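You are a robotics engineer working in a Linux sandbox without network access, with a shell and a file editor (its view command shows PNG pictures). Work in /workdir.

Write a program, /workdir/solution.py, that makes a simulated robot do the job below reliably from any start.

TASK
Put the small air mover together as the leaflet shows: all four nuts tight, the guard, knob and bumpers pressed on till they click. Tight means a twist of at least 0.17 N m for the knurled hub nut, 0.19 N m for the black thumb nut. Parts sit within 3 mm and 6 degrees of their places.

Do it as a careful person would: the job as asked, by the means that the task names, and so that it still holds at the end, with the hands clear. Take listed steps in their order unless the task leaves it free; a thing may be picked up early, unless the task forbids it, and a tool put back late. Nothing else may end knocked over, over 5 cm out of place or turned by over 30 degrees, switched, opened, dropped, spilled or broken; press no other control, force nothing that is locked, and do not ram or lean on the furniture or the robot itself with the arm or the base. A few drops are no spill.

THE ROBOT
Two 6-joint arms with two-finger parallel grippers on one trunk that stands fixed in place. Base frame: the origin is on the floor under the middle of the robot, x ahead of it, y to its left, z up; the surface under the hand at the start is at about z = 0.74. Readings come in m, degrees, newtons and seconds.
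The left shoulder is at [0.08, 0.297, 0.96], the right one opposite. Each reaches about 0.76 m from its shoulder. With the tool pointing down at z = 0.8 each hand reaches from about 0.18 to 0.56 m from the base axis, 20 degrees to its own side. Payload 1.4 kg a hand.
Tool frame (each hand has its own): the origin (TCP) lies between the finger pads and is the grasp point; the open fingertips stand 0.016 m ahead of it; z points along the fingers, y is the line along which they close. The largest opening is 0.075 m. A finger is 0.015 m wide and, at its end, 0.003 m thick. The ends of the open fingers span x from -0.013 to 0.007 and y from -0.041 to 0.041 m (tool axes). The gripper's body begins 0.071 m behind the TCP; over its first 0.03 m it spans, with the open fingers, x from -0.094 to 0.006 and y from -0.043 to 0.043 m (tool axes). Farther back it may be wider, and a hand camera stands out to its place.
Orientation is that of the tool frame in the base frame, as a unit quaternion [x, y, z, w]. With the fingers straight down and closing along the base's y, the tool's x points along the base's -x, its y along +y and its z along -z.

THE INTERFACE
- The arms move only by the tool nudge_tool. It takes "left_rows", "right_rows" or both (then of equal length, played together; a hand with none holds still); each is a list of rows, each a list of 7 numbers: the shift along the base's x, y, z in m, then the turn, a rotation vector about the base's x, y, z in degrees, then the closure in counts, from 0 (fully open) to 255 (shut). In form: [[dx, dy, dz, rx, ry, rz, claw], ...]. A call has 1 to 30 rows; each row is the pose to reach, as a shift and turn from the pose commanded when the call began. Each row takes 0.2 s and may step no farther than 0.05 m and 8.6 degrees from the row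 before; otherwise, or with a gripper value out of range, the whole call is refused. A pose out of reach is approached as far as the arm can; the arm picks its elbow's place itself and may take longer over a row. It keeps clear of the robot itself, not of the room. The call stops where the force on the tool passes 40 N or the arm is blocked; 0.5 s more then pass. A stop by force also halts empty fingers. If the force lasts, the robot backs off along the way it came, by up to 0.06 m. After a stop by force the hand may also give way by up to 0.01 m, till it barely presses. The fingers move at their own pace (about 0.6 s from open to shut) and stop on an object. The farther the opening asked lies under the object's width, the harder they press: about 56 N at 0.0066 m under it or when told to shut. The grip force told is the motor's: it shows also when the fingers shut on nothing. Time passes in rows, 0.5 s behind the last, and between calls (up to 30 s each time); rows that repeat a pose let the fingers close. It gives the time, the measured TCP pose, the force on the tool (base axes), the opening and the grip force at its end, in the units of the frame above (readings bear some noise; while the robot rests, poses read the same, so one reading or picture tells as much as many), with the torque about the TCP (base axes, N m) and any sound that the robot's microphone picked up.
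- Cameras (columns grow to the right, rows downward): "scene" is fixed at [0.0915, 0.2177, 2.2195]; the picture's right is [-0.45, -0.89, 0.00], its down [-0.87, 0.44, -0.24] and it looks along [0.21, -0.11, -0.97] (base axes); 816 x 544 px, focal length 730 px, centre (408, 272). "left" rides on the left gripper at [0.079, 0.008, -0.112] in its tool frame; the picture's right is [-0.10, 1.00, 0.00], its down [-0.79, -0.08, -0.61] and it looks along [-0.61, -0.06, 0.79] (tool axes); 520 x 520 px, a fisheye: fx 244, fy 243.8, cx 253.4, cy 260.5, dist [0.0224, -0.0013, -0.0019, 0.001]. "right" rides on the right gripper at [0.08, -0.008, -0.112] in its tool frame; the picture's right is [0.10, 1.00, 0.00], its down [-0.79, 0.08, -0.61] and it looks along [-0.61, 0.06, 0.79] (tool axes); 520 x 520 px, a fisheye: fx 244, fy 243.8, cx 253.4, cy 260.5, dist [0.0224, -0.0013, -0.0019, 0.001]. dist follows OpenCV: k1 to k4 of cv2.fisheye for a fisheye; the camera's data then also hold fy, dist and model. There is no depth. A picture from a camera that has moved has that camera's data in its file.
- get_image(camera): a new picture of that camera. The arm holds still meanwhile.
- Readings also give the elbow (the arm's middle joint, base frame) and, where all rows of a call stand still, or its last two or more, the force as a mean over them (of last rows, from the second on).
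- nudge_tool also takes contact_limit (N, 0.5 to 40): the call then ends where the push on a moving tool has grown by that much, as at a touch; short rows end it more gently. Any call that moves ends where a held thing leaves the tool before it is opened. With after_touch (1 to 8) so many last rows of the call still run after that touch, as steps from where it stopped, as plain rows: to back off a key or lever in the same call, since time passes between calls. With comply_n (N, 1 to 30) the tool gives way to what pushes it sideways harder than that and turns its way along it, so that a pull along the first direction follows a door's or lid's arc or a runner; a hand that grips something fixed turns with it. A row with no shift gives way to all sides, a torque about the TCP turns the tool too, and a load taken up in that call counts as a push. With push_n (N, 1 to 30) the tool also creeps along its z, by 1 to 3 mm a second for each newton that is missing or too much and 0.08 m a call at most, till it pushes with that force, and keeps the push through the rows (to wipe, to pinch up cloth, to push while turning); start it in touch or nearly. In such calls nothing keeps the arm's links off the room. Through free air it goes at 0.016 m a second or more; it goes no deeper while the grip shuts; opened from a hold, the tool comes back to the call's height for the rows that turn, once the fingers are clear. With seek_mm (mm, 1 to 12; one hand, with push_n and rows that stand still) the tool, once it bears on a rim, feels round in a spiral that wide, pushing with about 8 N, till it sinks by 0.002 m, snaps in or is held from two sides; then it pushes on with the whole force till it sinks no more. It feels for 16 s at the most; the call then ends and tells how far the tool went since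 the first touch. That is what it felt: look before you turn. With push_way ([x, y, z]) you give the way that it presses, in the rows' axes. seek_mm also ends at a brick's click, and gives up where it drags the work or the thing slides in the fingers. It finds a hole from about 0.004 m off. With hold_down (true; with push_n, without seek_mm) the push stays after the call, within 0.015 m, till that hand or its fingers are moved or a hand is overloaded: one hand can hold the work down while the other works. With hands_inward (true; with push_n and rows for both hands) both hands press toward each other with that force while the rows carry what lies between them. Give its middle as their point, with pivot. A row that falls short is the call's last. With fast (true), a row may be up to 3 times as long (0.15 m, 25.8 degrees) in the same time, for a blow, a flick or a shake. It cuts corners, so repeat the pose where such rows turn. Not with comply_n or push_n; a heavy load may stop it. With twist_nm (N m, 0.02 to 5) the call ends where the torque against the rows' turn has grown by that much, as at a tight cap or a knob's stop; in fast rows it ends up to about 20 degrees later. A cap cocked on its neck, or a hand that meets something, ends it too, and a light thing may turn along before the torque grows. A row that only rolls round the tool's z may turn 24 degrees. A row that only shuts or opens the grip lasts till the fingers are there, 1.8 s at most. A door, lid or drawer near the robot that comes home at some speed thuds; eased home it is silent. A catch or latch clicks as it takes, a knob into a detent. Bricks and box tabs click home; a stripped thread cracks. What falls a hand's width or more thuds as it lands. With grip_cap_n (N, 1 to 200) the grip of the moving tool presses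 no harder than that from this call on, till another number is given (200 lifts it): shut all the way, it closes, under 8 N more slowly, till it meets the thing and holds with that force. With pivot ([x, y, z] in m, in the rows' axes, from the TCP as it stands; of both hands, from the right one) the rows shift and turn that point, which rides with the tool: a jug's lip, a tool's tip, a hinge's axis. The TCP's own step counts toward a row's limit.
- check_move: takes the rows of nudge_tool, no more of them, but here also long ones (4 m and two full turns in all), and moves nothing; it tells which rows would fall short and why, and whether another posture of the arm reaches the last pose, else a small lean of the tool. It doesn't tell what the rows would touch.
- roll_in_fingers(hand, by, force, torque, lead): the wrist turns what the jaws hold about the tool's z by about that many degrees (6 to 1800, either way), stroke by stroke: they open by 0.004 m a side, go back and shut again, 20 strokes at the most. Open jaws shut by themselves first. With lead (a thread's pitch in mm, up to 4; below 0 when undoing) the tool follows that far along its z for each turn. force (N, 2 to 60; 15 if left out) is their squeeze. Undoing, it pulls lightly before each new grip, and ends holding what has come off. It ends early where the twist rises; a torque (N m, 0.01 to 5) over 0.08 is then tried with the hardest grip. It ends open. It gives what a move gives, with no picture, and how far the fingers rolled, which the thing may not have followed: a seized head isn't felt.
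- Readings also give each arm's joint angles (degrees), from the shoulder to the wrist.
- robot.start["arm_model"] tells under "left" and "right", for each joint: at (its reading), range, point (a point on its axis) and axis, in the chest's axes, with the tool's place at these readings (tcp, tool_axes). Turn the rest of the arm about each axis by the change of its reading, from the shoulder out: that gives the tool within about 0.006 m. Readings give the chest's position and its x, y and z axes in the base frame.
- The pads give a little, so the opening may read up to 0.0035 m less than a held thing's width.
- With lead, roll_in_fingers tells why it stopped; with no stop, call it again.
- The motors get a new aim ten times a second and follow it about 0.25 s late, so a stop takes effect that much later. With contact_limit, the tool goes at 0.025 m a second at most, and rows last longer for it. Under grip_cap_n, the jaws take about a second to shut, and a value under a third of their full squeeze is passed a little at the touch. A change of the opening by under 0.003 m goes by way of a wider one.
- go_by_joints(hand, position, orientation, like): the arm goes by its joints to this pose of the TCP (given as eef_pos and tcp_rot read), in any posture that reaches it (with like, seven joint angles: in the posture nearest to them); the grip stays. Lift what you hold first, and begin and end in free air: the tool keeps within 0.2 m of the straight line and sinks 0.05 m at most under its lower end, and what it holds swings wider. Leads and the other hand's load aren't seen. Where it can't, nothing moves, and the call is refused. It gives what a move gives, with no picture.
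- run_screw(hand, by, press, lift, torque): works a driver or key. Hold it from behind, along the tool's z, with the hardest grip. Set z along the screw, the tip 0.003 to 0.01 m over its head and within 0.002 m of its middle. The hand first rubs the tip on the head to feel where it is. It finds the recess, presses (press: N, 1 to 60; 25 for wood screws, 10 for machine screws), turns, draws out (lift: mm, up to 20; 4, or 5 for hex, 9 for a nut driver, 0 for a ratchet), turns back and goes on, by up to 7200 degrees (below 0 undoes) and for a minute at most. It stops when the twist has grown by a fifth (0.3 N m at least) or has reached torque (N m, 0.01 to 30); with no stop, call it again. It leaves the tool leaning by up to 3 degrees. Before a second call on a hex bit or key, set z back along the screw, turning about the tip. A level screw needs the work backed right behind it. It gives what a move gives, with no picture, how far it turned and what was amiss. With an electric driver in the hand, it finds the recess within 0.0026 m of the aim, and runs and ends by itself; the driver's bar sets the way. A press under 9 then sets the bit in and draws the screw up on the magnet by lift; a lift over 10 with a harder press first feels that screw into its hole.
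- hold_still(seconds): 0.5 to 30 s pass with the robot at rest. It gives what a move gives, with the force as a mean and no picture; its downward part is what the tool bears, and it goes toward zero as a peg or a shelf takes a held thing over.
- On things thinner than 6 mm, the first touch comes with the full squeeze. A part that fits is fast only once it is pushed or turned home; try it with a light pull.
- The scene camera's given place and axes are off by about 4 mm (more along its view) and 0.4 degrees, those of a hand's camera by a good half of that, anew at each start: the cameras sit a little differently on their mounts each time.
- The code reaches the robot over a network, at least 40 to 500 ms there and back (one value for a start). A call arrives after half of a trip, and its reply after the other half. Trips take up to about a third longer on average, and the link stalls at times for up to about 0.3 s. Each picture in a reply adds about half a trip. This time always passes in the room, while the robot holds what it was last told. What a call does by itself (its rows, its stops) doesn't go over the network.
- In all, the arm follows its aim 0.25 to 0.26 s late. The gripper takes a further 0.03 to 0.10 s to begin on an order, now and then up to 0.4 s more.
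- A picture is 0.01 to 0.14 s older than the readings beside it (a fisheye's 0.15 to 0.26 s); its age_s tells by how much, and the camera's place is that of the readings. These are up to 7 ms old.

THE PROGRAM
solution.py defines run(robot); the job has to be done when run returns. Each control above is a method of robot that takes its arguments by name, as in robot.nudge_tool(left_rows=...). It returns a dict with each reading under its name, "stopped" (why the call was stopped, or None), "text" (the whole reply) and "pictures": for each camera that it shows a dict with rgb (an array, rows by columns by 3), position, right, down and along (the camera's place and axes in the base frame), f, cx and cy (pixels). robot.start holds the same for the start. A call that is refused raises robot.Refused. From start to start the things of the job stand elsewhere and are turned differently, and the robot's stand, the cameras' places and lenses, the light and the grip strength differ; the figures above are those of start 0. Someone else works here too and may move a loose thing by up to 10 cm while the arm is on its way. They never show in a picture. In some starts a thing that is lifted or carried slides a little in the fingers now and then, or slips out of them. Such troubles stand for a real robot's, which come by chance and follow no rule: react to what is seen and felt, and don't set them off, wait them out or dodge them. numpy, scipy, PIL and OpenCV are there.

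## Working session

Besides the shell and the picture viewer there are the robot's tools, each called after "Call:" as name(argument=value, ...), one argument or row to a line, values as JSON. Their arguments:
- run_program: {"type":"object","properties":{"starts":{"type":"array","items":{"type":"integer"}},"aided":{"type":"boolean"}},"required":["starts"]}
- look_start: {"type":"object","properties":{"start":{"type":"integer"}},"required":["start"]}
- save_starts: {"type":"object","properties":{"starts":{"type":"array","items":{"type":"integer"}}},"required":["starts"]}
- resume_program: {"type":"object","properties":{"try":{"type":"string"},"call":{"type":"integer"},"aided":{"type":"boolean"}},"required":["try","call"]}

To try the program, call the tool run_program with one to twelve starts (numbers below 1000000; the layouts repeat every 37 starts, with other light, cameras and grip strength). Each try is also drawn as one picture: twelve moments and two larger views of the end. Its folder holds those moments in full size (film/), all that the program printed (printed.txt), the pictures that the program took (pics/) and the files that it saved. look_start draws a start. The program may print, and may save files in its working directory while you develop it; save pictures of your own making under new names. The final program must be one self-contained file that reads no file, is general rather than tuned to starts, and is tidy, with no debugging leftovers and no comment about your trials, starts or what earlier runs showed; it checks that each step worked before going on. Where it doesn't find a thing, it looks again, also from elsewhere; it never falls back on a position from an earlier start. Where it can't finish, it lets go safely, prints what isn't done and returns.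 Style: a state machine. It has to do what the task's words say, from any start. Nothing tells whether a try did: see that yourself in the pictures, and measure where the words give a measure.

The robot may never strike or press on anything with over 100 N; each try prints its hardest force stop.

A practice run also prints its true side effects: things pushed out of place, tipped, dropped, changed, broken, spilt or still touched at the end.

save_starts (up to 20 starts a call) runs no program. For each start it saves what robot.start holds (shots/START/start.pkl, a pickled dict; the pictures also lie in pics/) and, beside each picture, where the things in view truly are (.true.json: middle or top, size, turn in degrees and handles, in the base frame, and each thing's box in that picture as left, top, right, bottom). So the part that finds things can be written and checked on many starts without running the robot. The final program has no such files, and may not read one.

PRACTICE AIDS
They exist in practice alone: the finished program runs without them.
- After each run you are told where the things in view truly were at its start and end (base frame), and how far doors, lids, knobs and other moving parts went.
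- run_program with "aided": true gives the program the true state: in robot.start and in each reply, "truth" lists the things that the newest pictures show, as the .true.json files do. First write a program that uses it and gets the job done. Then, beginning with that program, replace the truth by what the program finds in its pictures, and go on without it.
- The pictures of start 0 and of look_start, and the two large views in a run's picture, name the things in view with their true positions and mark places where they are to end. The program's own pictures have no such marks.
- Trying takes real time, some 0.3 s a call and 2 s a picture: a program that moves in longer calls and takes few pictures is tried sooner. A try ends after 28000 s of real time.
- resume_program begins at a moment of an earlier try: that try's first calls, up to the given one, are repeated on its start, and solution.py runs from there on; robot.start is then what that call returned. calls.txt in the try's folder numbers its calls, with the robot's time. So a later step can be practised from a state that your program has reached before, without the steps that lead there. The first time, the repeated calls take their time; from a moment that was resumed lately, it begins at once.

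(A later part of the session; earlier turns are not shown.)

```bash
cd /workdir; cat src/c_vision.py src/d_arm.py
```

```text
# ---------------------------------------------------------------- pictures

class Picture:
    """A fisheye picture, with its colours taken relative to the table top."""

    def __init__(self, data):
        self.focal = np.array([data['f'], data['fy']])
        self.centre = np.array([data['cx'], data['cy']])
        self.bend = np.r_[np.array(data['dist'])[::-1], 1]
        u, _, v = np.linalg.svd(np.array([data['right'], data['down'], data['along']]).T)
        self.told = frame(u @ v, data['position'])
        self.rgb = data['rgb'].astype(np.float32)
        height, width = self.rgb.shape[:2]
        self.valid = cv2.circle(np.zeros((height, width), np.uint8), (width // 2, height // 2), 275, 1, -1)
        self.valid[:3] = self.valid[-3:] = self.valid[:, :3] = self.valid[:, -3:] = 0
        self.pose, self.colour, self.mask = None, None, None

    def project(self, points):
        local = (points - self.pose[:3, 3]) @ self.pose[:3, :3]
        r = norm(local[..., :2]) + 1e-12
        angle = np.arctan2(r, local[..., 2])
        return self.centre + self.focal * local[..., :2] * (angle * np.polyval(self.bend, angle ** 2) / r)[..., None]

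    def rays(self, pixels):
        flat = (pixels - self.centre) / self.focal
        angle = r = norm(flat) + 1e-12
        for _ in range(4):
            angle = r / np.polyval(self.bend, angle ** 2)
        return np.c_[flat * (np.sin(angle) / r)[:, None], np.cos(angle)] @ self.pose[:3, :3].T

    def sample(self, image, pixels):
        grid = pixels.astype(np.float32).reshape(len(pixels), -1, 2)
        values = cv2.remap(image, grid, None, cv2.INTER_LINEAR)
        return values.reshape(pixels.shape[:-1] + image.shape[2:])

    def cast(self, bodies, rays):
        """For each ray the depth, the index of the body met (-1: the table) and its colour."""
        eye = self.pose[:3, 3]
        depth = np.minimum((TABLE - eye[2]) / np.minimum(rays[:, 2], -1e-3), FAR - 1)
        who, colour = np.full(len(rays), -1), np.ones((len(rays), 3))
        for k, body in enumerate(bodies):
            T = body.pose
            origin, local = (eye - T[:3, 3]) @ T[:3, :3], rays @ T[:3, :3]
            to_middle = body.shape.middle - origin
            near = np.flatnonzero(to_middle @ to_middle - np.maximum(local @ to_middle, 0) ** 2 < body.shape.radius ** 2)
            if len(near):
                t, paint = body.shape.cast(origin[None], local[near])
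                first = t < depth[near]
                depth[near[first]], who[near[first]], colour[near[first]] = t[first], k, paint[first]
        return depth, who, colour

    def uncovered(self, bodies):
        """A quarter-size mask of the pixels that none of these bodies covers."""
        key = [id(b) for b in bodies]
        if self.mask is None or self.mask[0] != key:
            mask = self.valid[::4, ::4].copy()
            mask[rows, columns] = self.cast(bodies, self.rays(np.c_[columns, rows] * 4))[1] < 0
            self.mask = key, cv2.erode(mask, np.ones((3, 3)))
        return self.mask[1]

    def balance(self, bodies, fallback):
        """Finds the table's colour among the pixels that should show bare table, and returns it."""
        pixels = np.argwhere(self.valid[::8, ::8])[:, ::-1] * 8
        rays = self.rays(pixels)
        depth, who, _ = self.cast(bodies, rays)
        x, y, _ = (self.pose[:3, 3] + rays * depth[:, None]).T
        seen = self.rgb[pixels[:, 1], pixels[:, 0]][(who < 0) & (x > 0.36) & (x < 0.68) & (np.abs(y) < 0.55)]
        grey = fallback
        if len(seen) > 60:
            logs = np.log(seen + 4)
            marks = np.c_[(logs - logs.mean(1, keepdims=True)) / 0.03, logs.mean(1) / 0.25]
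            alike = norm(marks[::4, None] - marks) < 1
            grey = np.median(seen[alike[alike.sum(1).argmax()]], 0)
        self.colour = (self.rgb / grey).astype(np.float32)
        return grey

    def edges(self, body, bodies):
        """The body's edge points that should show, their pixels and normals, and the colour step across them."""
        T, eye = body.pose, self.pose[:3, 3]
        points, tangents = body.shape.edges((eye - T[:3, 3]) @ T[:3, :3])
        points, tangents = carried(T, points), tangents @ T[:3, :3].T
        pixels = self.project(points)
        keep = self.sample(self.valid, pixels) > 0
        points, tangents, pixels = points[keep], tangents[keep], pixels[keep]
        along = (self.project(points + 1e-4 * tangents) - pixels) / 1e-4
        normals = along[:, ::-1] * [-1, 1] / (norm(along)[:, None] + 1e-12)
        probes = np.vstack([pixels + k * normals for k in (0.15, -0.15, 1, -1)])
        depth, _, colour = self.cast(bodies, self.rays(probes))
        depth, colour, distance = depth.reshape(4, -1), colour.reshape(4, -1, 3), norm(points - eye)
        step = colour[2] - colour[3]
        keep = ((depth[:2].min(0) > distance - 4 * MM) & (depth[:2].max(0) > distance - 0.8 * MM)
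                & (np.abs(step).max(1) > 0.15) & (np.abs(step - colour[0] + colour[1]).max(1) < 0.05)
                & (norm(along) * distance / self.focal[0] > 0.25))
        return points[keep], pixels[keep], normals[keep], step[keep]

    def peaks(self, pixels, normals, step, reach):
        """Where along each normal the picture has a colour step like the expected one, and how clearly."""
        offsets = np.arange(-reach - 1, reach + 1.01, 0.5)
        wanted = step - 0.8 * step.mean(1, keepdims=True)
        line = pixels[:, None] + offsets[:, None] * normals[:, None]
        beside = normals[:, None, ::-1] * [0.8, -0.8]
        colours = sum(self.sample(self.colour, line + k * beside) for k in (-1, 0, 1)) / 3
        slope = np.einsum('nsc,nc->ns', colours[:, 2:] - colours[:, :-2], wanted) / (step * wanted).sum(1)[:, None]
        slope *= self.sample(self.valid, line[:, 1:-1])
        left, middle, right = slope[:, :-2], slope[:, 1:-1], slope[:, 2:]
        top = (middle >= left) & (middle > right) & (middle > 0.05)
        where = offsets[2:-2] + top * 0.25 * (left - right) / np.where(top, left - 2 * middle + right, -1)
        return where, top * np.minimum(middle / 0.2, 1)

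    def slopes(self, points, pixels, normals, origin):
        """How far the pixels move along their normals for a shift and a turn (about the origin) of the points."""
        g = np.stack([((self.project(points + 1e-5 * e) - pixels) * normals).sum(1) / 1e-5 for e in np.eye(3)], 1)
        return np.c_[g, np.cross(points - origin, g)]


def matched(where, strength, expected, blur):
    """The peak that each edge point most likely belongs to, and the trust in that."""
    weight = strength * np.exp(-0.5 * ((where - expected[:, None]) / blur) ** 2)
    total = weight.sum(1)
    return (weight * where).sum(1) / (total + 1e-9), total / (total + 0.15)


# ---------------------------------------------------------------- what is believed about the world

def spread(shift, turns):
    """A covariance from the deviations of a shift (mm) and a turn (degrees)."""
    return np.diag(np.r_[np.broadcast_to(shift, 3) * MM, np.broadcast_to(turns, 3) * DEG] ** 2)


class Body:
    """A part, a camera or the fingers: placed relative to a parent (or the room), with six error states."""

    def __init__(self, kind, shape, parent, local):
        self.kind, self.shape, self.parent, self.local = kind, shape, parent, local
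        self.slot, self.seen = None, False
        self.match, self.shown = 0.0, 0

    @property
    def pose(self):
        return self.local if self.parent is None else self.parent.pose @ self.local

    @property
    def place(self):
        return self.pose[:3, 3]

    @property
    def root(self):
        """The thing on the table, or in a hand, that this one sits on."""
        return self.parent.root if isinstance(self.parent, Body) else self

    def distance(self, points):
        """How far these points of the room lie from the body, up to 0.03 m."""
        T, room = self.pose, np.full(points.shape[:-1], 0.03)
        near = (np.abs(points - carried(T, self.shape.middle[None])[0]) < self.shape.radius + 0.03).all(-1)
        if near.any():
            room[near] = self.shape.distance((points[near] - T[:3, 3]) @ T[:3, :3])
        return room

    def sensitivity(self):
        return np.eye(6) if self.parent is None else both(self.parent.pose[:3, :3])

    def correct(self, step):
        self.local = nudged(self.local, step)


class Belief:
    """A Kalman filter over the error states of the arms and all bodies, updated by fitting edges."""

    WIDE = ((16, (8, 6, 4, 3)), (8, (3, 2, 1.5)), (4, (1.5, 1, 0.8)), (3, (0.8, 0.8)))
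    NARROW = ((7, (3, 2, 1.5)), (3, (1.2, 0.8, 0.8)))
    MODEL_ERROR = spread(0.25, 0.2)

    def __init__(self):
        self.nodes, self.P = [], np.zeros((0, 0))

    def add(self, node, covariance):
        n, k = len(self.P), len(covariance)
        node.slot = slice(n, n + k)
        self.P = np.pad(self.P, (0, k))
        self.P[node.slot, node.slot] = covariance
        self.nodes.append(node)
        return node

    def reset(self, body, parent, pose, covariance):
        body.parent, body.local = parent, pose if parent is None else inverse(parent.pose) @ pose
        self.P[body.slot] = self.P[:, body.slot] = 0
        self.P[body.slot, body.slot] = covariance

    def saved(self):
        return self.P.copy(), [dict(vars(node)) for node in self.nodes]

    def restore(self, saved):
        self.P = saved[0].copy()
        for node, values in zip(self.nodes, saved[1]):
            vars(node).update(values)

    def loosen(self, body, covariance):
        self.P[body.slot, body.slot] += covariance

    def motion(self, node, point):
        """How the node shifts at that point, and turns, with each error state."""
        H = np.zeros((6, len(self.P)))
        while node is not None:
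            H[:, node.slot] += lever(point - node.pose[:3, 3]) @ node.sensitivity()
            node = node.parent
        return H

    def correct(self, step):
        for node in self.nodes:
            if step[node.slot].any():
                node.correct(step[node.slot])

    def fit(self, picture, camera, subjects, bodies, schedule, hopeless=0.0, start=None):
        """Moves all estimates so that the subjects' edges meet the picture's; all bodies may hide them."""
        done, P = np.zeros(len(self.P)) if start is None else start, self.P
        self.correct(done)
        for reach, blurs in schedule:
            picture.pose = camera.pose
            terms = []
            for body in subjects:
                points, pixels, normals, step = picture.edges(body, bodies)
                body.shown = len(points) if len(points) >= 6 else 0
                if body.shown:
                    terms.append((body, picture.slopes(points, pixels, normals, body.place),
                                  *picture.peaks(pixels, normals, step, reach)))
            if not terms:
                break
            eye = self.motion(camera, camera.place)
            H = np.vstack([self.motion(b, b.place) - lever(b.place - camera.place) @ eye for b, *_ in terms])
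            S = H @ self.P @ H.T + np.kron(np.eye(len(terms)), self.MODEL_ERROR)
            here = H @ done
            move, information, pull = np.zeros(len(H)), np.zeros_like(S), np.zeros(len(H))
            for blur in np.repeat(blurs, 3):
                for k, (body, J, where, strength) in enumerate(terms):
                    own = slice(6 * k, 6 * k + 6)
                    found, trust = matched(where, strength, J @ move[own], blur)
                    weighted = J.T * trust / (2 * blur * blur)
                    information[own, own], pull[own], body.match = weighted @ J, weighted @ found, trust.mean()
                gain = inverse(np.eye(len(S)) + information @ S)
                force = gain @ (pull + information @ here)
                move = S @ force - here
            total = self.P @ H.T @ force
            self.correct(total - done)
            done, P = total, self.P - self.P @ H.T @ gain @ information @ H @ self.P
            if joint_match(subjects)[0] < hopeless:
                break
        picture.pose = camera.pose
        self.P = (P + P.T) / 2


def joint_match(bodies):
    """The share of these bodies' edge points that the last fit found, and their number."""
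    shown = sum(b.shown for b in bodies)
    return sum(b.match * b.shown for b in bodies) / max(shown, 1), shown


# ---------------------------------------------------------------- the arms

class Trouble(Exception):
    """A step did not work out; the message says how."""


class Arm:
    """One arm: its readings, the correction from them to the true pose, and its moves.

    Error states: six joint offsets, three sags, a shift of the whole arm, and a drift that changes as it moves.
    """

    DRIFT = spread(0.9, 0.22)
    LAG = np.array([0.1, 0.4, 0.3, 0.65, 0.55, 0.65]) * DEG
    OPENING = 0.075

    def __init__(self, robot, belief, name):
        self.robot, self.belief, self.name = robot, belief, name
        self.side = 1 if name == 'left' else -1
        self.root = np.array([0.06, 0.3 * self.side, 0.96])
        self.parent, self.slot, self.held, self.reply = None, None, None, robot.start
        self.errors = np.zeros(18)
        self.read = self.aim = self.told_pose()
        self.pose, self.claw, self.clicks, self.grey = self.read, 0, 0, np.full(3, 150.0)
        mixing = np.eye(18)
        mixing[9:12, :6] = -self.jacobian()[:3]
        sizes = np.r_[np.array([0.6, 0.9, 0.9, 3, 2, 1.5, 0.7, 0.7, 0.7]) * DEG, [6 * MM] * 3]
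        belief.add(self, mixing @ np.diag(np.r_[sizes ** 2, np.diag(self.DRIFT)]) @ mixing.T)
        self.mount = inverse(self.read) @ Picture(robot.start['pictures'][name]).told
        self.camera = belief.add(Body('camera', None, self, self.mount), spread(2.2, 0.3))
        self.fingers = belief.add(Body('fingers', None, self, np.eye(4)), spread(0.1, 0.05))

    def told(self, key):
        return np.array(self.reply[f'{self.name}_{key}'])

    def told_pose(self):
        return frame(Rotation.from_quat(self.told('tcp_rot')).as_matrix(), self.told('eef_pos'))

    @property
    def gap(self):
        return float(self.told('finger_gap'))

    @staticmethod
    def sag(q):
        """How the three sags enter the joints."""
        M = np.zeros(q.shape + (3,))
        total = np.cumsum(q[..., 1:4], -1)
        M[..., 1, 0], M[..., 2, 1], M[..., 3, 2] = np.moveaxis(np.sin(total), -1, 0)
        return M

    def offsets(self, q):
        return self.errors[:6] + self.sag(q) @ self.errors[6:9]

    def true_at(self, q):
        T = tool_at(self.root, q + self.offsets(q))
        return frame(turn(self.errors[15:]) @ T[..., :3, :3], T[..., :3, 3] + self.errors[9:12] + self.errors[12:15])

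    def joints(self, pose):
        """The joint readings at which the tool truly has this pose."""
        T = frame(turn(-self.errors[15:]) @ pose[..., :3, :3], pose[..., :3, 3] - self.errors[9:12] - self.errors[12:15])
        q = joints_for(self.root, T)
        return q - self.offsets(q - self.offsets(q))

    def reading_for(self, pose):
        return tool_at(self.root, self.joints(pose))

    def jacobian(self):
        q = joints_for(self.root, self.read)
        q = q + self.offsets(q)
        return difference(tool_at(self.root, q + 1e-5 * np.eye(6)), tool_at(self.root, q)).T / 1e-5

    def sensitivity(self):
        J = self.jacobian()
        return np.hstack([J, J @ self.sag(joints_for(self.root, self.read)), np.eye(6, 3), np.eye(6)])

    def correct(self, step):
        self.errors = self.errors + step
        self.pose = self.true_at(joints_for(self.root, self.read))

    def update(self, read):
        """Takes a new reading; the farther the arm went, the less is known of its drift."""
        step = difference(read, self.read)
        kept = np.exp(-(norm(step[:3]) + 0.15 * norm(step[3:])) / 0.12)
        drift = slice(self.slot.start + 12, self.slot.stop)
        self.belief.P[drift] *= kept
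        self.belief.P[:, drift] *= kept
        self.belief.P[drift, drift] += (1 - kept ** 2) * self.DRIFT
        self.read = read
        self.correct(np.r_[np.zeros(12), (kept - 1) * self.errors[12:]])

    def call(self, control, **arguments):
        self.reply = getattr(self.robot, control)(**arguments)
        self.update(self.told_pose())
        self.clicks += 'snap' in self.reply['text'] or 'click' in self.reply['text']
        return self.reply

    def picture(self):
        picture = Picture(self.robot.get_image(camera=self.name)['pictures'][self.name])
        self.update(picture.told @ inverse(self.mount))
        self.fingers.shape = gripper_shape(self.gap)
        picture.pose = self.camera.pose
        return picture

    def play(self, aims, rest=0, **options):
        """Runs through these commanded poses, one a row. Returns why it was stopped, if it was."""
        aims = list(aims) + [aims[-1]] * rest
        for first in range(0, len(aims), 30):
            part = np.array(aims[first:first + 30])
            rows = np.c_[difference(part, self.aim) / np.repeat([1, DEG], 3), np.full(len(part), self.claw)]
            reply = self.call('nudge_tool', **{f'{self.name}_rows': rows.tolist()}, **options)
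            self.aim = self.read if reply['stopped'] or 'push_n' in options else part[-1]
            if reply['stopped']:
                return reply['stopped']
        return None

    def relax(self):
        """In free air the joints trail their command by no more than their friction allows."""
        q = joints_for(self.root, self.read)
        self.aim = tool_at(self.root, q + np.clip(joints_for(self.root, self.aim) - q, -self.LAG, self.LAG))

    def paced(self, aims, speed):
        """Rows along these commanded poses, at most so many metres a row, eased at both ends."""
        aims = [self.aim] + list(aims)
        steps = np.array([difference(b, a) for a, b in zip(aims, aims[1:])])
        rows = np.maximum(norm(steps[:, :3]) / speed, norm(steps[:, 3:]) / min(7 * DEG, 4 * speed)) + 1e-6
        ends = np.r_[0, np.cumsum(rows)]
        count = int(np.ceil(ends[-1]))
        pace = np.ones(1) if ends[-1] < 0.5 else np.r_[0.5, np.ones(count - 1), 0.5]
        marks = np.interp(np.cumsum(pace) / pace.sum() * ends[-1], ends, np.arange(len(aims)))
        index = np.minimum(marks.astype(int), len(steps) - 1)
        return [nudged(aims[k], steps[k] * (mark - k)) for k, mark in zip(index, marks)]

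    def move(self, *poses, speed=0.03, rest=0, **options):
        """Goes through these true poses in straight lines."""
        return self.play(self.paced([self.reading_for(p) for p in poses], speed), rest, **options)

    def shift(self, offset, speed=0.02, rest=0, **options):
        return self.play(self.paced([shifted(self.aim, offset)], speed), rest, **options)

    def toward(self, pose):
        """The command that makes up the shift and the turn that are missing to this true pose."""
        return nudged(self.aim, difference(self.reading_for(pose), self.read))

    def steer(self, pose, speed=0.008, rest=1, **options):
        """Makes up the shift that is missing to this true pose; small turns would only upset the wrist."""
        return self.shift(pose[:3, 3] - self.pose[:3, 3], speed, rest, **options)

    def open_to(self, gap):
        self.claw = int(np.clip(round(255 * (1 - gap / self.OPENING)), 0, 255))

    def grip(self, gap, **options):
        self.open_to(gap)
        self.play([self.aim], **options)

    def post(self, swing, reach, height, tilt, heading):
        """A pose over the table; a hand that holds something keeps its tilt."""
        x, y = self.root[:2] + polar(reach, swing * self.side)
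        tilt = np.arccos(min(-self.pose[2, 2], 1)) if self.held else tilt * DEG
        return frame(pointing((swing + heading) * self.side * DEG, tilt), [x, y, height])

    def outline(self, gap=None):
        """Points on the hand and on what it holds, in the tool's frame."""
        points = gripper_points(max(self.gap, self.OPENING * (1 - self.claw / 255)) if gap is None else gap)
        if self.held is None:
            return points
        own = self.held.shape.points
        return np.r_[points, carried(self.held.local, own[::1 + len(own) // 300])]
```

```bash
cd /workdir; cat src/e_find.py src/f_world.py
```

```text
# ---------------------------------------------------------------- finding things in a picture

# The paint that gives each thing away, and the height and radius (mm) of the blob that it makes.
BLOBS = {'lower': ('orange', 22, 85), 'upper': ('orange', 35, 85), 'impeller': ('white', 14, 64),
         'guard': ('black', 6, 54), 'stand': ('black', 45, 26), 'capacitor': ('green', 20, 16),
         'knob': ('yellow', 10, 14), 'hub nut': ('brass', 7, 12), 'mount': ('blue', 7, 10),
         'nut': ('black', 8, 13), 'motor': ('steel', 15, 30), 'bumper': ('grey', 6, 11)}
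# The turn after which a thing looks and fits the same again; round things are not listed.
PERIOD = {'lower': 360 * DEG, 'upper': 360 * DEG, 'knob': 360 * DEG, 'motor': 120 * DEG,
          'grille': 180 * DEG, 'stand': 180 * DEG}


def tints(colour):
    """Hue and saturation as three channels that sum to nought, plus a little of the brightness."""
    grey = colour.mean(-1, keepdims=True) + 0.12
    return ((colour + 0.12) / grey - 1 + 0.2 * np.log(grey / 1.12)).astype(np.float32)


def saturation(tint):
    return norm(tint - tint.mean(-1, keepdims=True))


class Chart:
    """A picture laid onto a level plane, without the things already known: it suggests where a thing may be."""

    def __init__(self, picture, bodies, kind):
        paint, height, radius = BLOBS[kind]
        self.picture, self.paint = picture, paint
        self.cell = np.clip(radius / 5, 2.5, 6) * MM
        self.radius = radius * MM / self.cell
        eye = picture.pose[:3, 3]
        x, y = np.arange(0.16, 0.86, self.cell), eye[1] + np.arange(-0.4, 0.4, self.cell)
        self.points = np.stack(np.meshgrid(x, y, [TABLE + height * MM], indexing='ij'), -1)[:, :, 0]
        pixels = picture.project(self.points)
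        self.open = picture.sample(picture.uncovered(bodies), pixels / 4) * (norm(self.points - eye) < 0.46)
        self.tint = tints(picture.sample(picture.colour, pixels))
        self.bare = (saturation(self.tint) < 0.07) & (np.abs(self.tint.mean(-1)) < 0.15)

    def blurred(self, values, width):
        weights = self.open.astype(np.float32)
        blur = lambda image: cv2.GaussianBlur(image.astype(np.float32), (0, 0), width * self.radius)
        return blur(values * weights) / (blur(weights) + 0.02)

    def blobs(self, count):
        """The cells where the paint stands out most from bare table round it."""
        if self.paint in ('steel', 'white'):
            grey = self.tint.mean(-1)
            like = 4 * np.abs(grey - self.blurred(grey, 0.25)) * (saturation(self.tint) < 0.15)
        else:
            wanted = tints(np.mean(PAINT[self.paint], 0))
            wanted = wanted if saturation(wanted) > 0.1 else np.full(3, -0.1)
            along = self.tint @ wanted / norm(wanted)
            like = np.clip(along - 0.8 * norm(self.tint - along[..., None] * wanted / norm(wanted)), -0.1, None)
            like = np.minimum(like, 1.3 * norm(wanted) + 0.1)
        score = (self.blurred(like, 0.55) - self.blurred(like, 1.6)) * np.minimum(self.blurred(self.bare, 2), 0.35)
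        score *= cv2.GaussianBlur(self.open.astype(np.float32), (0, 0), 0.55 * self.radius) > 0.55
        cells = np.argwhere((score == ndimage.maximum_filter(score, int(2 * self.radius))) & (score > 0.005))
        return cells[np.argsort(-score[tuple(cells.T)])[:count]]

    def best_shift(self, group, cell):
        """Slides a drawing of the group round this cell; returns how well it fits at best, and the shift."""
        size, slack = int(1.9 * self.radius), int(0.7 * self.radius)
        window = np.stack(np.meshgrid(*[np.arange(-size, size + 1)] * 2, [0], indexing='ij'), -1)[:, :, 0]
        rays = (self.points[tuple(cell)] + window * self.cell - self.picture.pose[:3, 3]).reshape(-1, 3)
        drawn = tints(self.picture.cast(group, rays / norm(rays)[:, None])[2]).reshape(window.shape)
        around = lambda image: cv2.getRectSubPix(
            image.astype(np.float32), (2 * (size + slack) + 1,) * 2, (float(cell[1]), float(cell[0])))
        seen = [around(self.tint[..., k] * self.open) for k in range(3)] + [around(self.open)]
        weights = [2 * drawn[..., k] for k in range(3)] + [-norm(drawn) ** 2]
        gain = sum(cv2.matchTemplate(a, np.ascontiguousarray(b), cv2.TM_CCORR) for a, b in zip(seen, weights))
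        return gain.max(), np.r_[np.array(np.unravel_index(gain.argmax(), gain.shape)) - slack, 0] * self.cell

    def guesses(self, group, cell):
        """Poses in which the group's first thing may stand at this blob."""
        thing, before = group[0], group[0].local
        spot = upright(*self.points[tuple(cell)][:2], TABLE)
        if thing.kind not in PERIOD or thing.kind == 'knob':
            return [spot]
        tried = []
        for yaw in np.arange(0, PERIOD[thing.kind] - DEG, 20 * DEG):
            thing.local = spot @ upright(0, 0, 0, yaw)
            gain, shift = (1, 0) if self.paint == 'steel' else self.best_shift(group, cell)
            if gain > 0:
                tried.append((gain, shifted(thing.local, shift)))
        thing.local = before
        return [pose for _, pose in sorted(tried, key=lambda t: -t[0])[:6 if self.paint == 'steel' else 3]]


def colour_errors(picture, group, bodies):
    """How far the group's hue and its brightness, against the table beside it, are from the model's."""
    corners = picture.project(np.vstack([carried(b.pose, b.shape.points) for b in group]))
    low, high = corners.min(0), corners.max(0)
    pixels = np.stack(np.meshgrid(*np.linspace(1.4 * low - 0.4 * high, 1.4 * high - 0.4 * low, 28).T), -1).reshape(-1, 2)
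    pixels = pixels[picture.sample(picture.valid, pixels) > 0]
    if len(pixels) < 50:
        return np.full(2, np.inf)
    _, who, drawn = picture.cast(bodies, picture.rays(pixels))
    seen = picture.sample(picture.colour, pixels)
    own = np.isin(who, [bodies.index(b) for b in group])
    table = (who < 0) & (saturation(tints(seen)) < 0.12)
    if own.sum() < 30 or table.sum() < 30:
        return np.full(2, np.inf)
    off = np.median(tints(seen[own] / np.median(seen[table], 0)) - tints(drawn[own]), 0)
    return np.array([saturation(off), abs(off.mean()) / 0.2])


def pointer_turn(picture, knob, bodies):
    """How far the dark line on the knob is turned from the model's y axis, if it shows clearly."""
    angles = np.arange(-180, 180, 2) * DEG
    radii = np.arange(4.5, 11.1, 1) * MM
    points = np.stack(np.broadcast_arrays(-np.outer(np.sin(angles), radii), np.outer(np.cos(angles), radii),
                                          knob.shape.high[2]), -1)
    pixels = picture.project(carried(knob.pose, points.reshape(-1, 3)))
    clear = (picture.cast(bodies, picture.rays(pixels))[1] == bodies.index(knob)) & (picture.sample(picture.valid, pixels) > 0)
    light = picture.sample(picture.colour, pixels)[:, :2].mean(1).reshape(len(angles), -1)
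    dark = np.median(1 - light / (ndimage.median_filter(light, (35, 1), mode='wrap') + 0.05), 1)
    dark = ndimage.gaussian_filter1d(dark, 2, mode='wrap')
    k = dark.argmax()
    rival = np.roll(dark, -k)[15:-15].max()
    return angles[k] if clear.mean() > 0.85 and dark[k] - rival > 0.05 else None


# ---------------------------------------------------------------- the table and what stands on it

STAND_FRONT, STAND_TOP = 0.165, 0.905
# Places for a hand: the arm's swing outward (degrees), its reach, its height, and the tool's tilt and turn (degrees).
PARKING = (40, 0.27, 0.96, 10, 0)
LOOKOUTS = [(-50, 0.36, 0.92, 10, 0), (-40, 0.52, 0.92, 25, 0), (-15, 0.58, 0.92, 25, 0), (15, 0.52, 0.92, 20, 0),
            (-5, 0.34, 0.92, 10, 0), (35, 0.36, 0.92, 10, 0)]
MORE_LOOKOUTS = [(swing, reach, 0.9, tilt, 30 * side) for side in (1, -1)
                 for reach, tilt, swings in ((0.28, 0, (-60, -20, 20)), (0.43, 10, (25, -5, -30, -50)), (0.56, 30, (-30, -5, 15)))
                 for swing in swings]


def flat(shift, yaw):
    """The covariance of something that stands on a level seat."""
    return spread([shift, shift, 0.15], [0.1, 0.1, yaw])


class World:
    """The arms and the things: looking at them, finding them, and moving among them.

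    A thing that is not where it should be counts as unseen, but stays an obstacle until it is found again.
    """

    def __init__(self, robot):
        self.belief = Belief()
        self.arms = [Arm(robot, self.belief, name) for name in ('left', 'right')]
        self.things = [self.belief.add(Body(kind, SHAPES[kind], None, upright(-FAR, 0, TABLE)), flat(1, 1))
                       for kind in [*BLOBS, 'grille'] for _ in range(3 if kind in ('mount', 'nut', 'bumper') else 1)]
        stand = self.first('stand')
        self.belief.reset(self.first('grille'), stand, shifted(stand.pose, 5 * MM * UP), spread(0.7, 1))
        self.bounds = np.array([[0.45, 0.0], [0.45, 0.0]])

    def first(self, kind):
        return next(thing for thing in self.things if thing.kind == kind)

    def group(self, thing):
        """The thing with all that sits on it."""
        return [thing] + [b for b in self.things if b.root is thing and b is not thing]

    def scene(self, arm):
        return [arm.fingers] + [b for b in self.things if b.root.seen]

    def unseen(self):
        return [b for b in self.things if b.parent is None and not b.seen]

    def widen_bounds(self):
        """The table is known to reach at least as far as things have been seen standing on it."""
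        points = [carried(b.pose, b.shape.footprint())[:, :2] for b in self.things if b.parent is None and b.seen]
        points = np.vstack([self.bounds] + points)
        self.bounds = np.array([points.min(0), points.max(0)])

    def calibrate(self, arm, picture):
        """Finds how the camera sits on the hand from the outline of the fingers."""
        saved = self.belief.saved()
        self.belief.fit(picture, arm.camera, [arm.fingers], [arm.fingers], Belief.WIDE)
        if arm.fingers.match > 0.68:
            arm.fingers.seen = True
        else:
            self.belief.restore(saved)

    def look(self, arm, schedule=Belief.NARROW):
        """Takes a picture, fits the things in it, and looks in it for those that are missing."""
        picture = arm.picture()
        bodies = self.scene(arm)
        arm.grey = picture.balance(bodies, arm.grey)
        for body in [arm.fingers] + self.things:
            body.match, body.shown = 0.0, 0
        if not arm.fingers.seen:
            self.calibrate(arm, picture)
            if not arm.fingers.seen:
                return picture
        subjects = [b for b in bodies if norm(b.place - arm.camera.place) < 0.35 + 3 * b.shape.radius
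                    and b.root.parent in (None, arm)]
        saved = self.belief.saved()
        start = self.best_start(arm, picture, subjects, bodies)
        self.belief.fit(picture, arm.camera, subjects, bodies, schedule, start=start)
        scores = {b: joint_match(self.group(b)) for b in subjects[1:] if b.root is b}
        weak = [b for b, (match, shown) in scores.items() if shown and match < (0.3 if b.parent else 0.42)]
        if weak:
            self.belief.restore(saved)
            self.belief.fit(picture, arm.camera, [b for b in subjects if b.root not in weak], bodies, schedule, start=start)
        for thing in weak:
            if thing.parent is None and scores[thing][1] >= 12 + 400 * thing.shape.radius:
                thing.seen = self.regain(arm, picture, thing)
        for kind in BLOBS:
            self.find(arm, picture, [b for b in self.unseen() if b.kind == kind])
        knob = self.first('knob')
        if knob.match > 0.5 and norm(knob.place - arm.camera.place) < 0.3:
            off = pointer_turn(picture, knob, self.scene(arm))
            if off is not None:
                knob.local = knob.local @ upright(0, 0, 0, off)
        return picture

    def look_from(self, arm, post):
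        goal = arm.post(*post)
        if joint_room(arm.joints(goal)) > 0:
            self.travel(arm, goal)
            self.look(arm, Belief.WIDE)

    def lose(self, thing):
        self.belief.reset(thing, None, upright(*thing.place[:2], TABLE), flat(30, 30))
        thing.seen = False

    def best_start(self, arm, picture, subjects, bodies):
        """While the camera's bearing is poorly known, tries the fit from several sides of the estimate."""
        H = self.belief.motion(arm.camera, arm.camera.place)[3:]
        variances, axes = np.linalg.eigh(H @ self.belief.P @ H.T)
        ways = self.belief.P @ H.T @ axes / np.sqrt(variances)
        if variances[-1] < (1.5 * DEG) ** 2 or len(subjects) < 2:
            return None
        saved, tried = self.belief.saved(), []
        for start in [0 * ways[:, 0], *(1.3 * ways[:, 1:].T), *(-1.3 * ways[:, 1:].T)]:
            self.belief.fit(picture, arm.camera, subjects, bodies, Belief.WIDE[:3], start=start)
            tried.append((joint_match(subjects[1:])[0], start))
            self.belief.restore(saved)
        return max(tried, key=lambda t: t[0])[1]

    def regain(self, arm, picture, thing):
        """Tries whether the thing has only been pushed a little."""
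        saved = self.belief.saved()
        self.belief.loosen(thing, flat(8, 4))
        self.belief.fit(picture, arm.camera, self.group(thing), self.scene(arm), Belief.WIDE)
        if joint_match(self.group(thing))[0] > 0.5:
            return True
        self.belief.restore(saved)
        return False

    def find(self, arm, picture, missing):
        """Tries the missing things, all of one kind, at the likeliest blobs and keeps those that fit."""
        if not missing:
            return
        chart = Chart(picture, self.scene(arm), missing[0].kind)
        for cell in chart.blobs(len(missing) + 2):
            thing = min(missing, key=lambda b: norm(b.place - chart.points[tuple(cell)]))
            saved, best = self.belief.saved(), (0, None)
            for pose in chart.guesses(self.group(thing), cell):
                best = max(best, (self.trial(arm, picture, thing, pose), self.belief.saved()), key=lambda t: t[0])
                self.belief.restore(saved)
            if best[0] > 0:
                self.belief.restore(best[1])
                missing.remove(thing)
            if not missing:
                return

    def trial(self, arm, picture, thing, pose):
        """Fits the thing from this pose on; returns its match, or nought if it does not look right there."""
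        self.belief.reset(thing, None, pose, flat(30, 12))
        thing.seen, picture.pose = True, arm.camera.pose
        group, bodies = self.group(thing), self.scene(arm)
        coloured = saturation(tints(np.array(PAINT[BLOBS[thing.kind][0]][1]))) > 0.1
        limits = np.array([0.6, 0.85] if coloured else [0.12, 0.4])
        if (colour_errors(picture, group, bodies) > limits + [0.25, 0.45]).any():
            return 0
        self.belief.fit(picture, arm.camera, group, bodies, Belief.WIDE[int(thing.shape.radius < 0.02):], 0.5)
        match, shown = joint_match(group)
        if match < 0.7 or shown < 1050 * sum(b.shape.radius for b in group):
            return 0
        return match * (colour_errors(picture, group, bodies) < limits).all()

    def clearance(self, poses, points, ignore=()):
        """For each tool pose, how far these points of the hand stay from all things (0.03 m at most)."""
        placed = carried(poses, points)
        x, _, z = np.moveaxis(placed, -1, 0)
        stand = np.maximum(x - STAND_FRONT, z - STAND_TOP)
        leaflet = max(self.bounds[1, 0], 0.6) + 0.025 + 0.7 * (z - TABLE) - x
        rooms = [b.distance(placed) for b in self.things if b not in ignore and not isinstance(b.parent, Arm)]
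        return np.minimum.reduce(rooms + [z - TABLE + 8 * MM, stand, leaflet]).min(-1)

    def route(self, arm, goal):
        """Joint readings along a free way to the goal: straight up, over on an arc, and straight down."""
        points, best = arm.outline(), None
        heights = (0, 0.025, 0.05, 0.09, 0.13)
        ends = []
        for pose in (arm.pose, goal):
            q = arm.joints(shifted(pose, np.outer(heights, UP)))
            ends.append(q[:1 + int(np.cumprod(joint_room(q[1:]) > -2 * DEG).sum())])
        s = np.linspace(0, 1, 25)[:, None]
        arc = np.sin(np.pi / 2 * np.minimum(1, 3 * np.minimum(s, 1 - s))) * [0, -DEG, 0, 0, 0, 0]
        at_ends = self.clearance(np.array([arm.pose, goal]), points)
        options = itertools.product(range(len(ends[0])), range(len(ends[1])), (0, 6, 13, 22, 35))
        for i, j, lift in sorted(options, key=lambda o: heights[o[0]] + heights[o[1]] + o[2] / 100):
            q = ends[0][i] * (1 - s) + ends[1][j] * s + lift * arc
            poses = arm.true_at(q)
            wanted = np.minimum.reduce([np.full(len(q), 0.02),
                                        at_ends[0] - MM + 0.5 * norm(poses[:, :3, 3] - arm.pose[:3, 3]),
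                                        at_ends[1] - MM + 0.5 * norm(poses[:, :3, 3] - goal[:3, 3])])
            lack = (wanted - self.clearance(poses, points)).max()
            if best is None or lack < best[0]:
                best = lack, np.r_[ends[0][1:i + 1], q[1:], ends[1][:j][::-1]]
            if lack <= 0:
                break
        if best[0] > 0.012:
            raise Trouble('there is no free way for the hand')
        return best[1]

    def travel(self, arm, goal):
        """Takes the hand to the goal through free air, once the other one is out of the way."""
        for other in self.arms:
            if other is not arm:
                self.park(other)
        self.fly(arm, goal)

    def park(self, arm):
        goal = arm.post(*PARKING)
        if norm(arm.pose[:3, 3] - goal[:3, 3]) > 0.04:
            self.fly(arm, goal)

    def fly(self, arm, goal):
        stopped = arm.play(arm.paced(tool_at(arm.root, self.route(arm, goal)), 0.04), 2)
        arm.relax()
        if stopped:
            raise Trouble(f'the {arm.name} arm was stopped on its way')
```

```bash
cd /workdir; cat src/g_plan.py
```

```text
# ---------------------------------------------------------------- seats and holds

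# The leaflet's steps: the part, what it goes on, where, the heights (mm) at which it rests and at which it
# first meets its seat, and how it is fastened.
LEAFLET = [
    ('mount', 'lower', PINS, 7, 31.2, None),
    ('motor', 'lower', [O], 21, 31.2, None),
    ('impeller', 'motor', [O], 28, 62.7, None),
    ('hub nut', 'motor', [O], 58, 62.7, 'screw'),
    ('knob', 'lower', [KNOB_SHAFT], 34, 44, 'press'),
    ('capacitor', 'lower', [SOCKET], 16, 32, None),
    ('grille', 'lower', [SLOT], 7, 43, None),
    ('upper', 'lower', [O], 44, 60, None),
    ('nut', 'lower', POSTS, 98, 103.6, 'screw'),
    ('bumper', 'upper', PEGS, 47, 55.3, 'press'),
    ('guard', 'upper', [O], 55, 61, 'press'),
]
# How far each nut runs down its thread, and the thread's pitch.
THREADS = {'hub nut': (7 * MM, 1.05 * MM), 'nut': (7 * MM, 1.0 * MM)}
LIFT = 0.025


@dataclass(eq=False)
class Seat:
    """A place for a part on another part or, without a base, on the table."""
    kind: str
    base: Body
    local: np.ndarray
    depth: float = 0.0
    fastening: str = None
    part: Body = None
    turned: float = 0.0
    done: bool = False

    @property
    def pose(self):
        return self.local if self.base is None else self.base.pose @ self.local

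    def miss(self, part):
        """How far the part is from this seat, where the two meet: the upper shell at its ears, all else at its foot."""
        mouth = np.array([[0, 0, 44 * MM * (self.kind == 'upper')]])
        return (carried(part.pose, mouth) - carried(self.pose, mouth))[0]

    def skew(self, part):
        """How far the part leans, and how far it is turned, against this seat."""
        yaw = wrapped(yaw_of(part.pose) - yaw_of(self.pose), PERIOD[self.kind]) if self.kind in PERIOD else 0.0
        return norm(part.pose[:3, 2] - self.pose[:3, 2]), yaw


@dataclass
class Grip:
    """How a part is held (mm, degrees): how low the fingertips go, how wide it is there, how much wider the jaws
    open, how far from its axis they sit, the lines they may close along, and the tool's best tilt."""
    tip: float
    width: float
    slack: float = 14
    radius: float = 0
    lines: range = range(0, 360, 10)
    tilt: float = 0

    @property
    def opening(self):
        return (self.width + self.slack) * MM


GRIPS = {
    'mount': Grip(3, 20), 'nut': Grip(4, 25), 'hub nut': Grip(3, 24), 'bumper': Grip(4, 20), 'knob': Grip(4, 28),
    'capacitor': Grip(27, 26), 'motor': Grip(36, 7.5), 'impeller': Grip(8, 25.5), 'guard': Grip(14, 24),
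    'grille': Grip(56, 4.5, 16, lines=range(0, 360, 180)),
    'upper': Grip(33, 43, 18, 68.5, range(100, 350, 10), 20),
    'lower': Grip(20, 4, 18, 88, range(100, 350, 10), 20),
}
PAD = np.array([0, 0, 9 * MM])
TILTS = np.array([0, 10, 20, 30, 38, 45, 52, 59]) * DEG
LINES = np.arange(0, 360, 10)


def hold_pose(grip, tilt, side, line):
    """The tool's pose in the part's frame, with the jaws closing along this line (degrees)."""
    tilt, side, line = np.broadcast_arrays(tilt, side, line)
    R = pointing((line + side) * DEG, tilt)
    spot = np.stack([*polar(grip.radius, line), grip.tip + 7 * (np.cos(tilt) + np.sin(tilt))], -1) * MM
    return frame(R, spot - R @ PAD)


def crowding(room):
    return np.where(room > 1.5 * MM, 12 * np.exp(-np.abs(room) / (3 * MM)), np.inf)


@functools.lru_cache(None)
def holds(kind):
    """All holds on a part, by tilt, side and line, and how awkward each is in itself."""
    grip = GRIPS[kind]
    tilt, side, line = np.meshgrid(TILTS, [90, -90] if grip.radius else [90], LINES, indexing='ij')
    poses = hold_pose(grip, tilt, side, line)
    room = SHAPES[kind].distance(carried(poses, gripper_points(grip.opening)).reshape(-1, 3))
    cost = (tilt / DEG - grip.tilt) ** 2 / (20 if grip.tilt else 30) ** 2 + crowding(room.reshape(*tilt.shape, -1).min(-1) + MM)
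    return poses, np.where(np.isin(line, grip.lines), cost - cost.min(), np.inf)


def strain(arm, tools, rise):
    """How awkward these tool poses, and those so much above them, are for the arm's joints."""
    q = arm.joints(tools)
    room = np.minimum(joint_room(q), joint_room(arm.joints(shifted(tools, rise * UP))))
    return np.where(room > 0, (q[..., 5] / (110 * DEG)) ** 2 + 2 * np.exp(-np.abs(room) / (5 * DEG)), np.inf)


def tool_costs(world, arm, part, tools, rise):
    """How awkward these tool poses are, for the joints and for the room that the hand has."""
    cost = strain(arm, tools, rise)
    usable = np.isfinite(cost)
    if usable.any():
        cost[usable] += crowding(world.clearance(tools[usable], gripper_points(GRIPS[part.kind].opening), [part]))
    return cost


def hold_costs(world, part, poses, rise, roughly=False):
    """The costs of all holds, by arm, tilt, side and line, for the part standing in these poses."""
    tools, own = holds(part.kind)
    usable = np.isfinite(own)
    tools = poses[..., None, :, :] @ tools[usable]
    table = np.full(poses.shape[:-2] + (2,) + own.shape, np.inf)
    table[..., usable] = own[usable] / 2 + np.stack(
        [strain(arm, tools, rise) if roughly else tool_costs(world, arm, part, tools, rise) for arm in world.arms], -2)
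    return table


def alike(table, kind):
    """For each hold, the cost of the best one that the part's symmetry makes equal to it."""
    steps = round(PERIOD.get(kind, 10 * DEG) / (10 * DEG))
    return np.tile(table.reshape(*table.shape[:-1], -1, steps).min(-2), len(LINES) // steps)


def least(table):
    return table.min((-1, -2, -3, -4))


# ---------------------------------------------------------------- planning

RELAY_COST = 3.0


@dataclass
class Leg:
    """One hand takes one part, by this hold, to this seat."""
    arm: Arm
    part: Body
    hold: np.ndarray
    seat: Seat
    cost: float

    @property
    def grip(self):
        return GRIPS[self.part.kind]

    @property
    def overlap(self):
        """How far the fingertips go down beside the part."""
        return min(self.part.shape.high[2] - self.grip.tip * MM, 0.03)


def best_leg(world, part, table, seat):
    index = np.unravel_index(table.argmin(), table.shape)
    return Leg(world.arms[index[0]], part, holds(part.kind)[0][index[1:]], seat, table[index])


def free_poses(world, part, taken=()):
    """Poses in which the part could stand on the table, clear of all else and of these poses of the lower shell."""
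    x, y = (np.arange(a, b, 0.035) for a, b in zip(*world.bounds))
    yaws = np.arange(0, PERIOD.get(part.kind, 30 * DEG) - DEG, 30 * DEG)
    poses = np.array([upright(a, b, TABLE, yaw) for a, b, yaw in itertools.product(x, y, yaws)])
    poses = poses[np.min([norm(poses[:, :2, 3] - arm.root[:2]) for arm in world.arms], 0) < 0.6]
    points = carried(poses, part.shape.footprint())
    inside = (points[..., :2] > world.bounds[0] - 5 * MM) & (points[..., :2] < world.bounds[1] + 5 * MM)
    poses, points = poses[inside.all((1, 2))], points[inside.all((1, 2))]
    others = [b for b in world.things if b is not part] + [Body('lower', CASING, None, T) for T in taken]
    room = np.min([b.distance(points).min(1) for b in others], 0)
    return poses[room > (0.012 if part.shape.radius > 0.05 else 0.028)]


def plan_stop(world, part, take, put=None, taken=()):
    """The best leg to a free place on the table from which the part can be taken on; its cost is that of both legs."""
    def totals(there):
        onward = least(there if put is None else there + put)
        return take + alike(there, part.kind) + onward[..., None, None, None, None] + RELAY_COST

    poses = free_poses(world, part, taken)
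    poses = poses[::1 + len(poses) // 200]
    if not len(poses) or not np.isfinite(least(take)):
        return Leg(None, part, None, None, np.inf)
    way = 2 * norm(poses[:, :3, 3] - part.place)
    order = np.argsort(least(totals(hold_costs(world, part, poses, LIFT, True))) + way)
    legs = [best_leg(world, part, totals(hold_costs(world, part, poses[k], LIFT)) + way[k], Seat(part.kind, None, poses[k]))
            for k in order[:8]]
    return min(legs, key=lambda leg: leg.cost)


def plan_leg(world, part, seat):
    """The next leg of the part's way to its seat: straight there, or to a stop where it is gripped anew."""
    take = hold_costs(world, part, part.pose, LIFT)
    grazing = (TILTS[:, None, None] / (30 * DEG)) ** 4
    put = alike(hold_costs(world, part, seat.pose, seat.depth + LIFT), part.kind) + grazing
    leg = best_leg(world, part, take + put, seat)
    if leg.cost > (least(take) + least(put) + RELAY_COST + 0.5) and part.kind != 'grille':
        leg = min(leg, plan_stop(world, part, take, put), key=lambda leg: leg.cost)
    return leg


def way_between(start, end):
    step = difference(end, start)
    return np.array([nudged(start, share * step) for share in np.linspace(0, 1, 7)])


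def in_the_way(world, shell, poses):
    """The things that the shell would meet in these poses, or would stand too close to in the last."""
    points = carried(poses, shell.shape.footprint())
    wanted = np.r_[np.full(len(poses) - 1, 0.008), 0.02]
    rooms = {b: b.distance(points).min(1) for b in world.things if b.parent is None and b is not shell}
    return [b for b, room in rooms.items() if (room < np.minimum(wanted, room[0] - MM)).any()]


def shut_off(world, shell, pose):
    """The small parts that no hand could get at once the shell stood, closed, in this pose."""
    before = shell.local, shell.shape
    shell.local, shell.shape = pose, CASING
    small = [b for b in world.things if b.parent is None and b.seen and b.shape.radius < 0.032 and b.kind in GRIPS]
    found = [b for b in small if 0 < b.place[0] - shell.place[0] and norm(b.place - shell.place) < 0.32
             and least(hold_costs(world, b, b.pose, LIFT)) > 8]
    shell.local, shell.shape = before
    return found


def plan_shell(world, seats):
    """The pose of the lower shell in which these seats are easiest to reach, counting the work of getting it there."""
    shell, grille = world.first('lower'), world.first('grille')
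    x, y, _ = shell.place
    moves = itertools.product(np.arange(0, -0.22, -0.02), np.arange(-0.1, 0.11, 0.025), np.arange(-120, 121, 15) * DEG)
    poses = np.array([upright(x + dx, y + dy, TABLE, yaw_of(shell.pose) + yaw) for dx, dy, yaw in moves])
    front = carried(poses, shell.shape.footprint())[..., 0].min(1)
    poses = np.r_[[shell.pose], poses[front > world.bounds[0, 0] - 0.01]]
    steps = difference(poses, shell.pose)
    cost = (norm(steps) > 1e-6) * (2.5 + 4 * norm(steps[:, :3]) + norm(steps[:, 3:]) / (60 * DEG))
    for seat in seats:
        spot = (poses @ seat.local)[:, :2, 3]
        side = np.sign(sum(b.place[1] for b in world.things if b.kind == seat.kind and b.root.seen))
        far = np.array([(np.maximum(norm(spot - arm.root[:2]) - 0.42, 0) / 0.16) ** 3 for arm in world.arms])
        cost += (far + [[RELAY_COST / 2 * (arm.side != side)] for arm in world.arms]).min(0)
        cost += 2 * far.min(0) * (seat.fastening == 'screw')
        cost += (np.maximum((0.39 if seat.kind == 'grille' else 0.3) - spot[:, 0], 0) / 0.03) ** 2
        if seat.kind == 'grille' and grille.root.seen:
            put = alike(hold_costs(world, grille, poses @ seat.local, seat.depth + LIFT, True), 'grille')
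            cost += np.minimum(least(hold_costs(world, grille, grille.pose, LIFT) + put), 30)
    best = np.inf, shell.pose
    for k in np.argsort(cost):
        if cost[k] > best[0]:
            break
        blockers = in_the_way(world, shell, way_between(shell.pose, poses[k]))
        total = cost[k] + sum(np.inf if b.kind == 'stand' else 0.7 + 25 * b.shape.radius for b in blockers)
        if total < best[0]:
            stuck = [least(hold_costs(world, b, b.pose, LIFT)) > 12 for b in shut_off(world, shell, poses[k])]
            best = min(best, (total + len(stuck) + 10 * sum(stuck), poses[k]), key=lambda t: t[0])
    return best[1]


def plan_drag(world, goal):
    """A hold on the lower shell's wall by which one hand can draw it to the goal, or a good part of the way."""
    shell = world.first('lower')
    way = way_between(shell.pose, goal)
    pull = (goal[:3, 3] - shell.place) @ shell.pose[:3, :3]
    trailing = norm(pull) - np.stack(polar(1, LINES), -1) @ pull[:2]
    tables = hold_costs(world, shell, way, LIFT)
    legs = [best_leg(world, shell, tables[:n + 1].max(0) + tables[0] + 10 * trailing + 1.5 * (6 - n), Seat('lower', None, way[n]))
            for n in (6, 4, 2)]
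    return min(legs, key=lambda leg: leg.cost)


def plan_strokes(world, nut, pose):
    """The arm, the tilt, and the first and last line (degrees) of the longest good stroke on a nut in this pose."""
    table = hold_costs(world, nut, pose, 0.012)[:, :, 0]
    own = holds(nut.kind)[1][:, 0] / 2
    worst, options = table - own, []
    for steps in range(1, 21):
        worst = np.maximum(worst, np.roll(table - own, steps, -1))
        cost = 40 / steps + worst + 2 * own
        arm, tilt, line = np.unravel_index(cost.argmin(), cost.shape)
        options.append((cost.min(), world.arms[arm], TILTS[tilt], LINES[line], LINES[line] - 10 * steps))
    cost, *stroke = min(options, key=lambda option: option[0])
    if not np.isfinite(cost):
        raise Trouble(f'no hand has room to turn the {nut.kind}')
    return stroke
```

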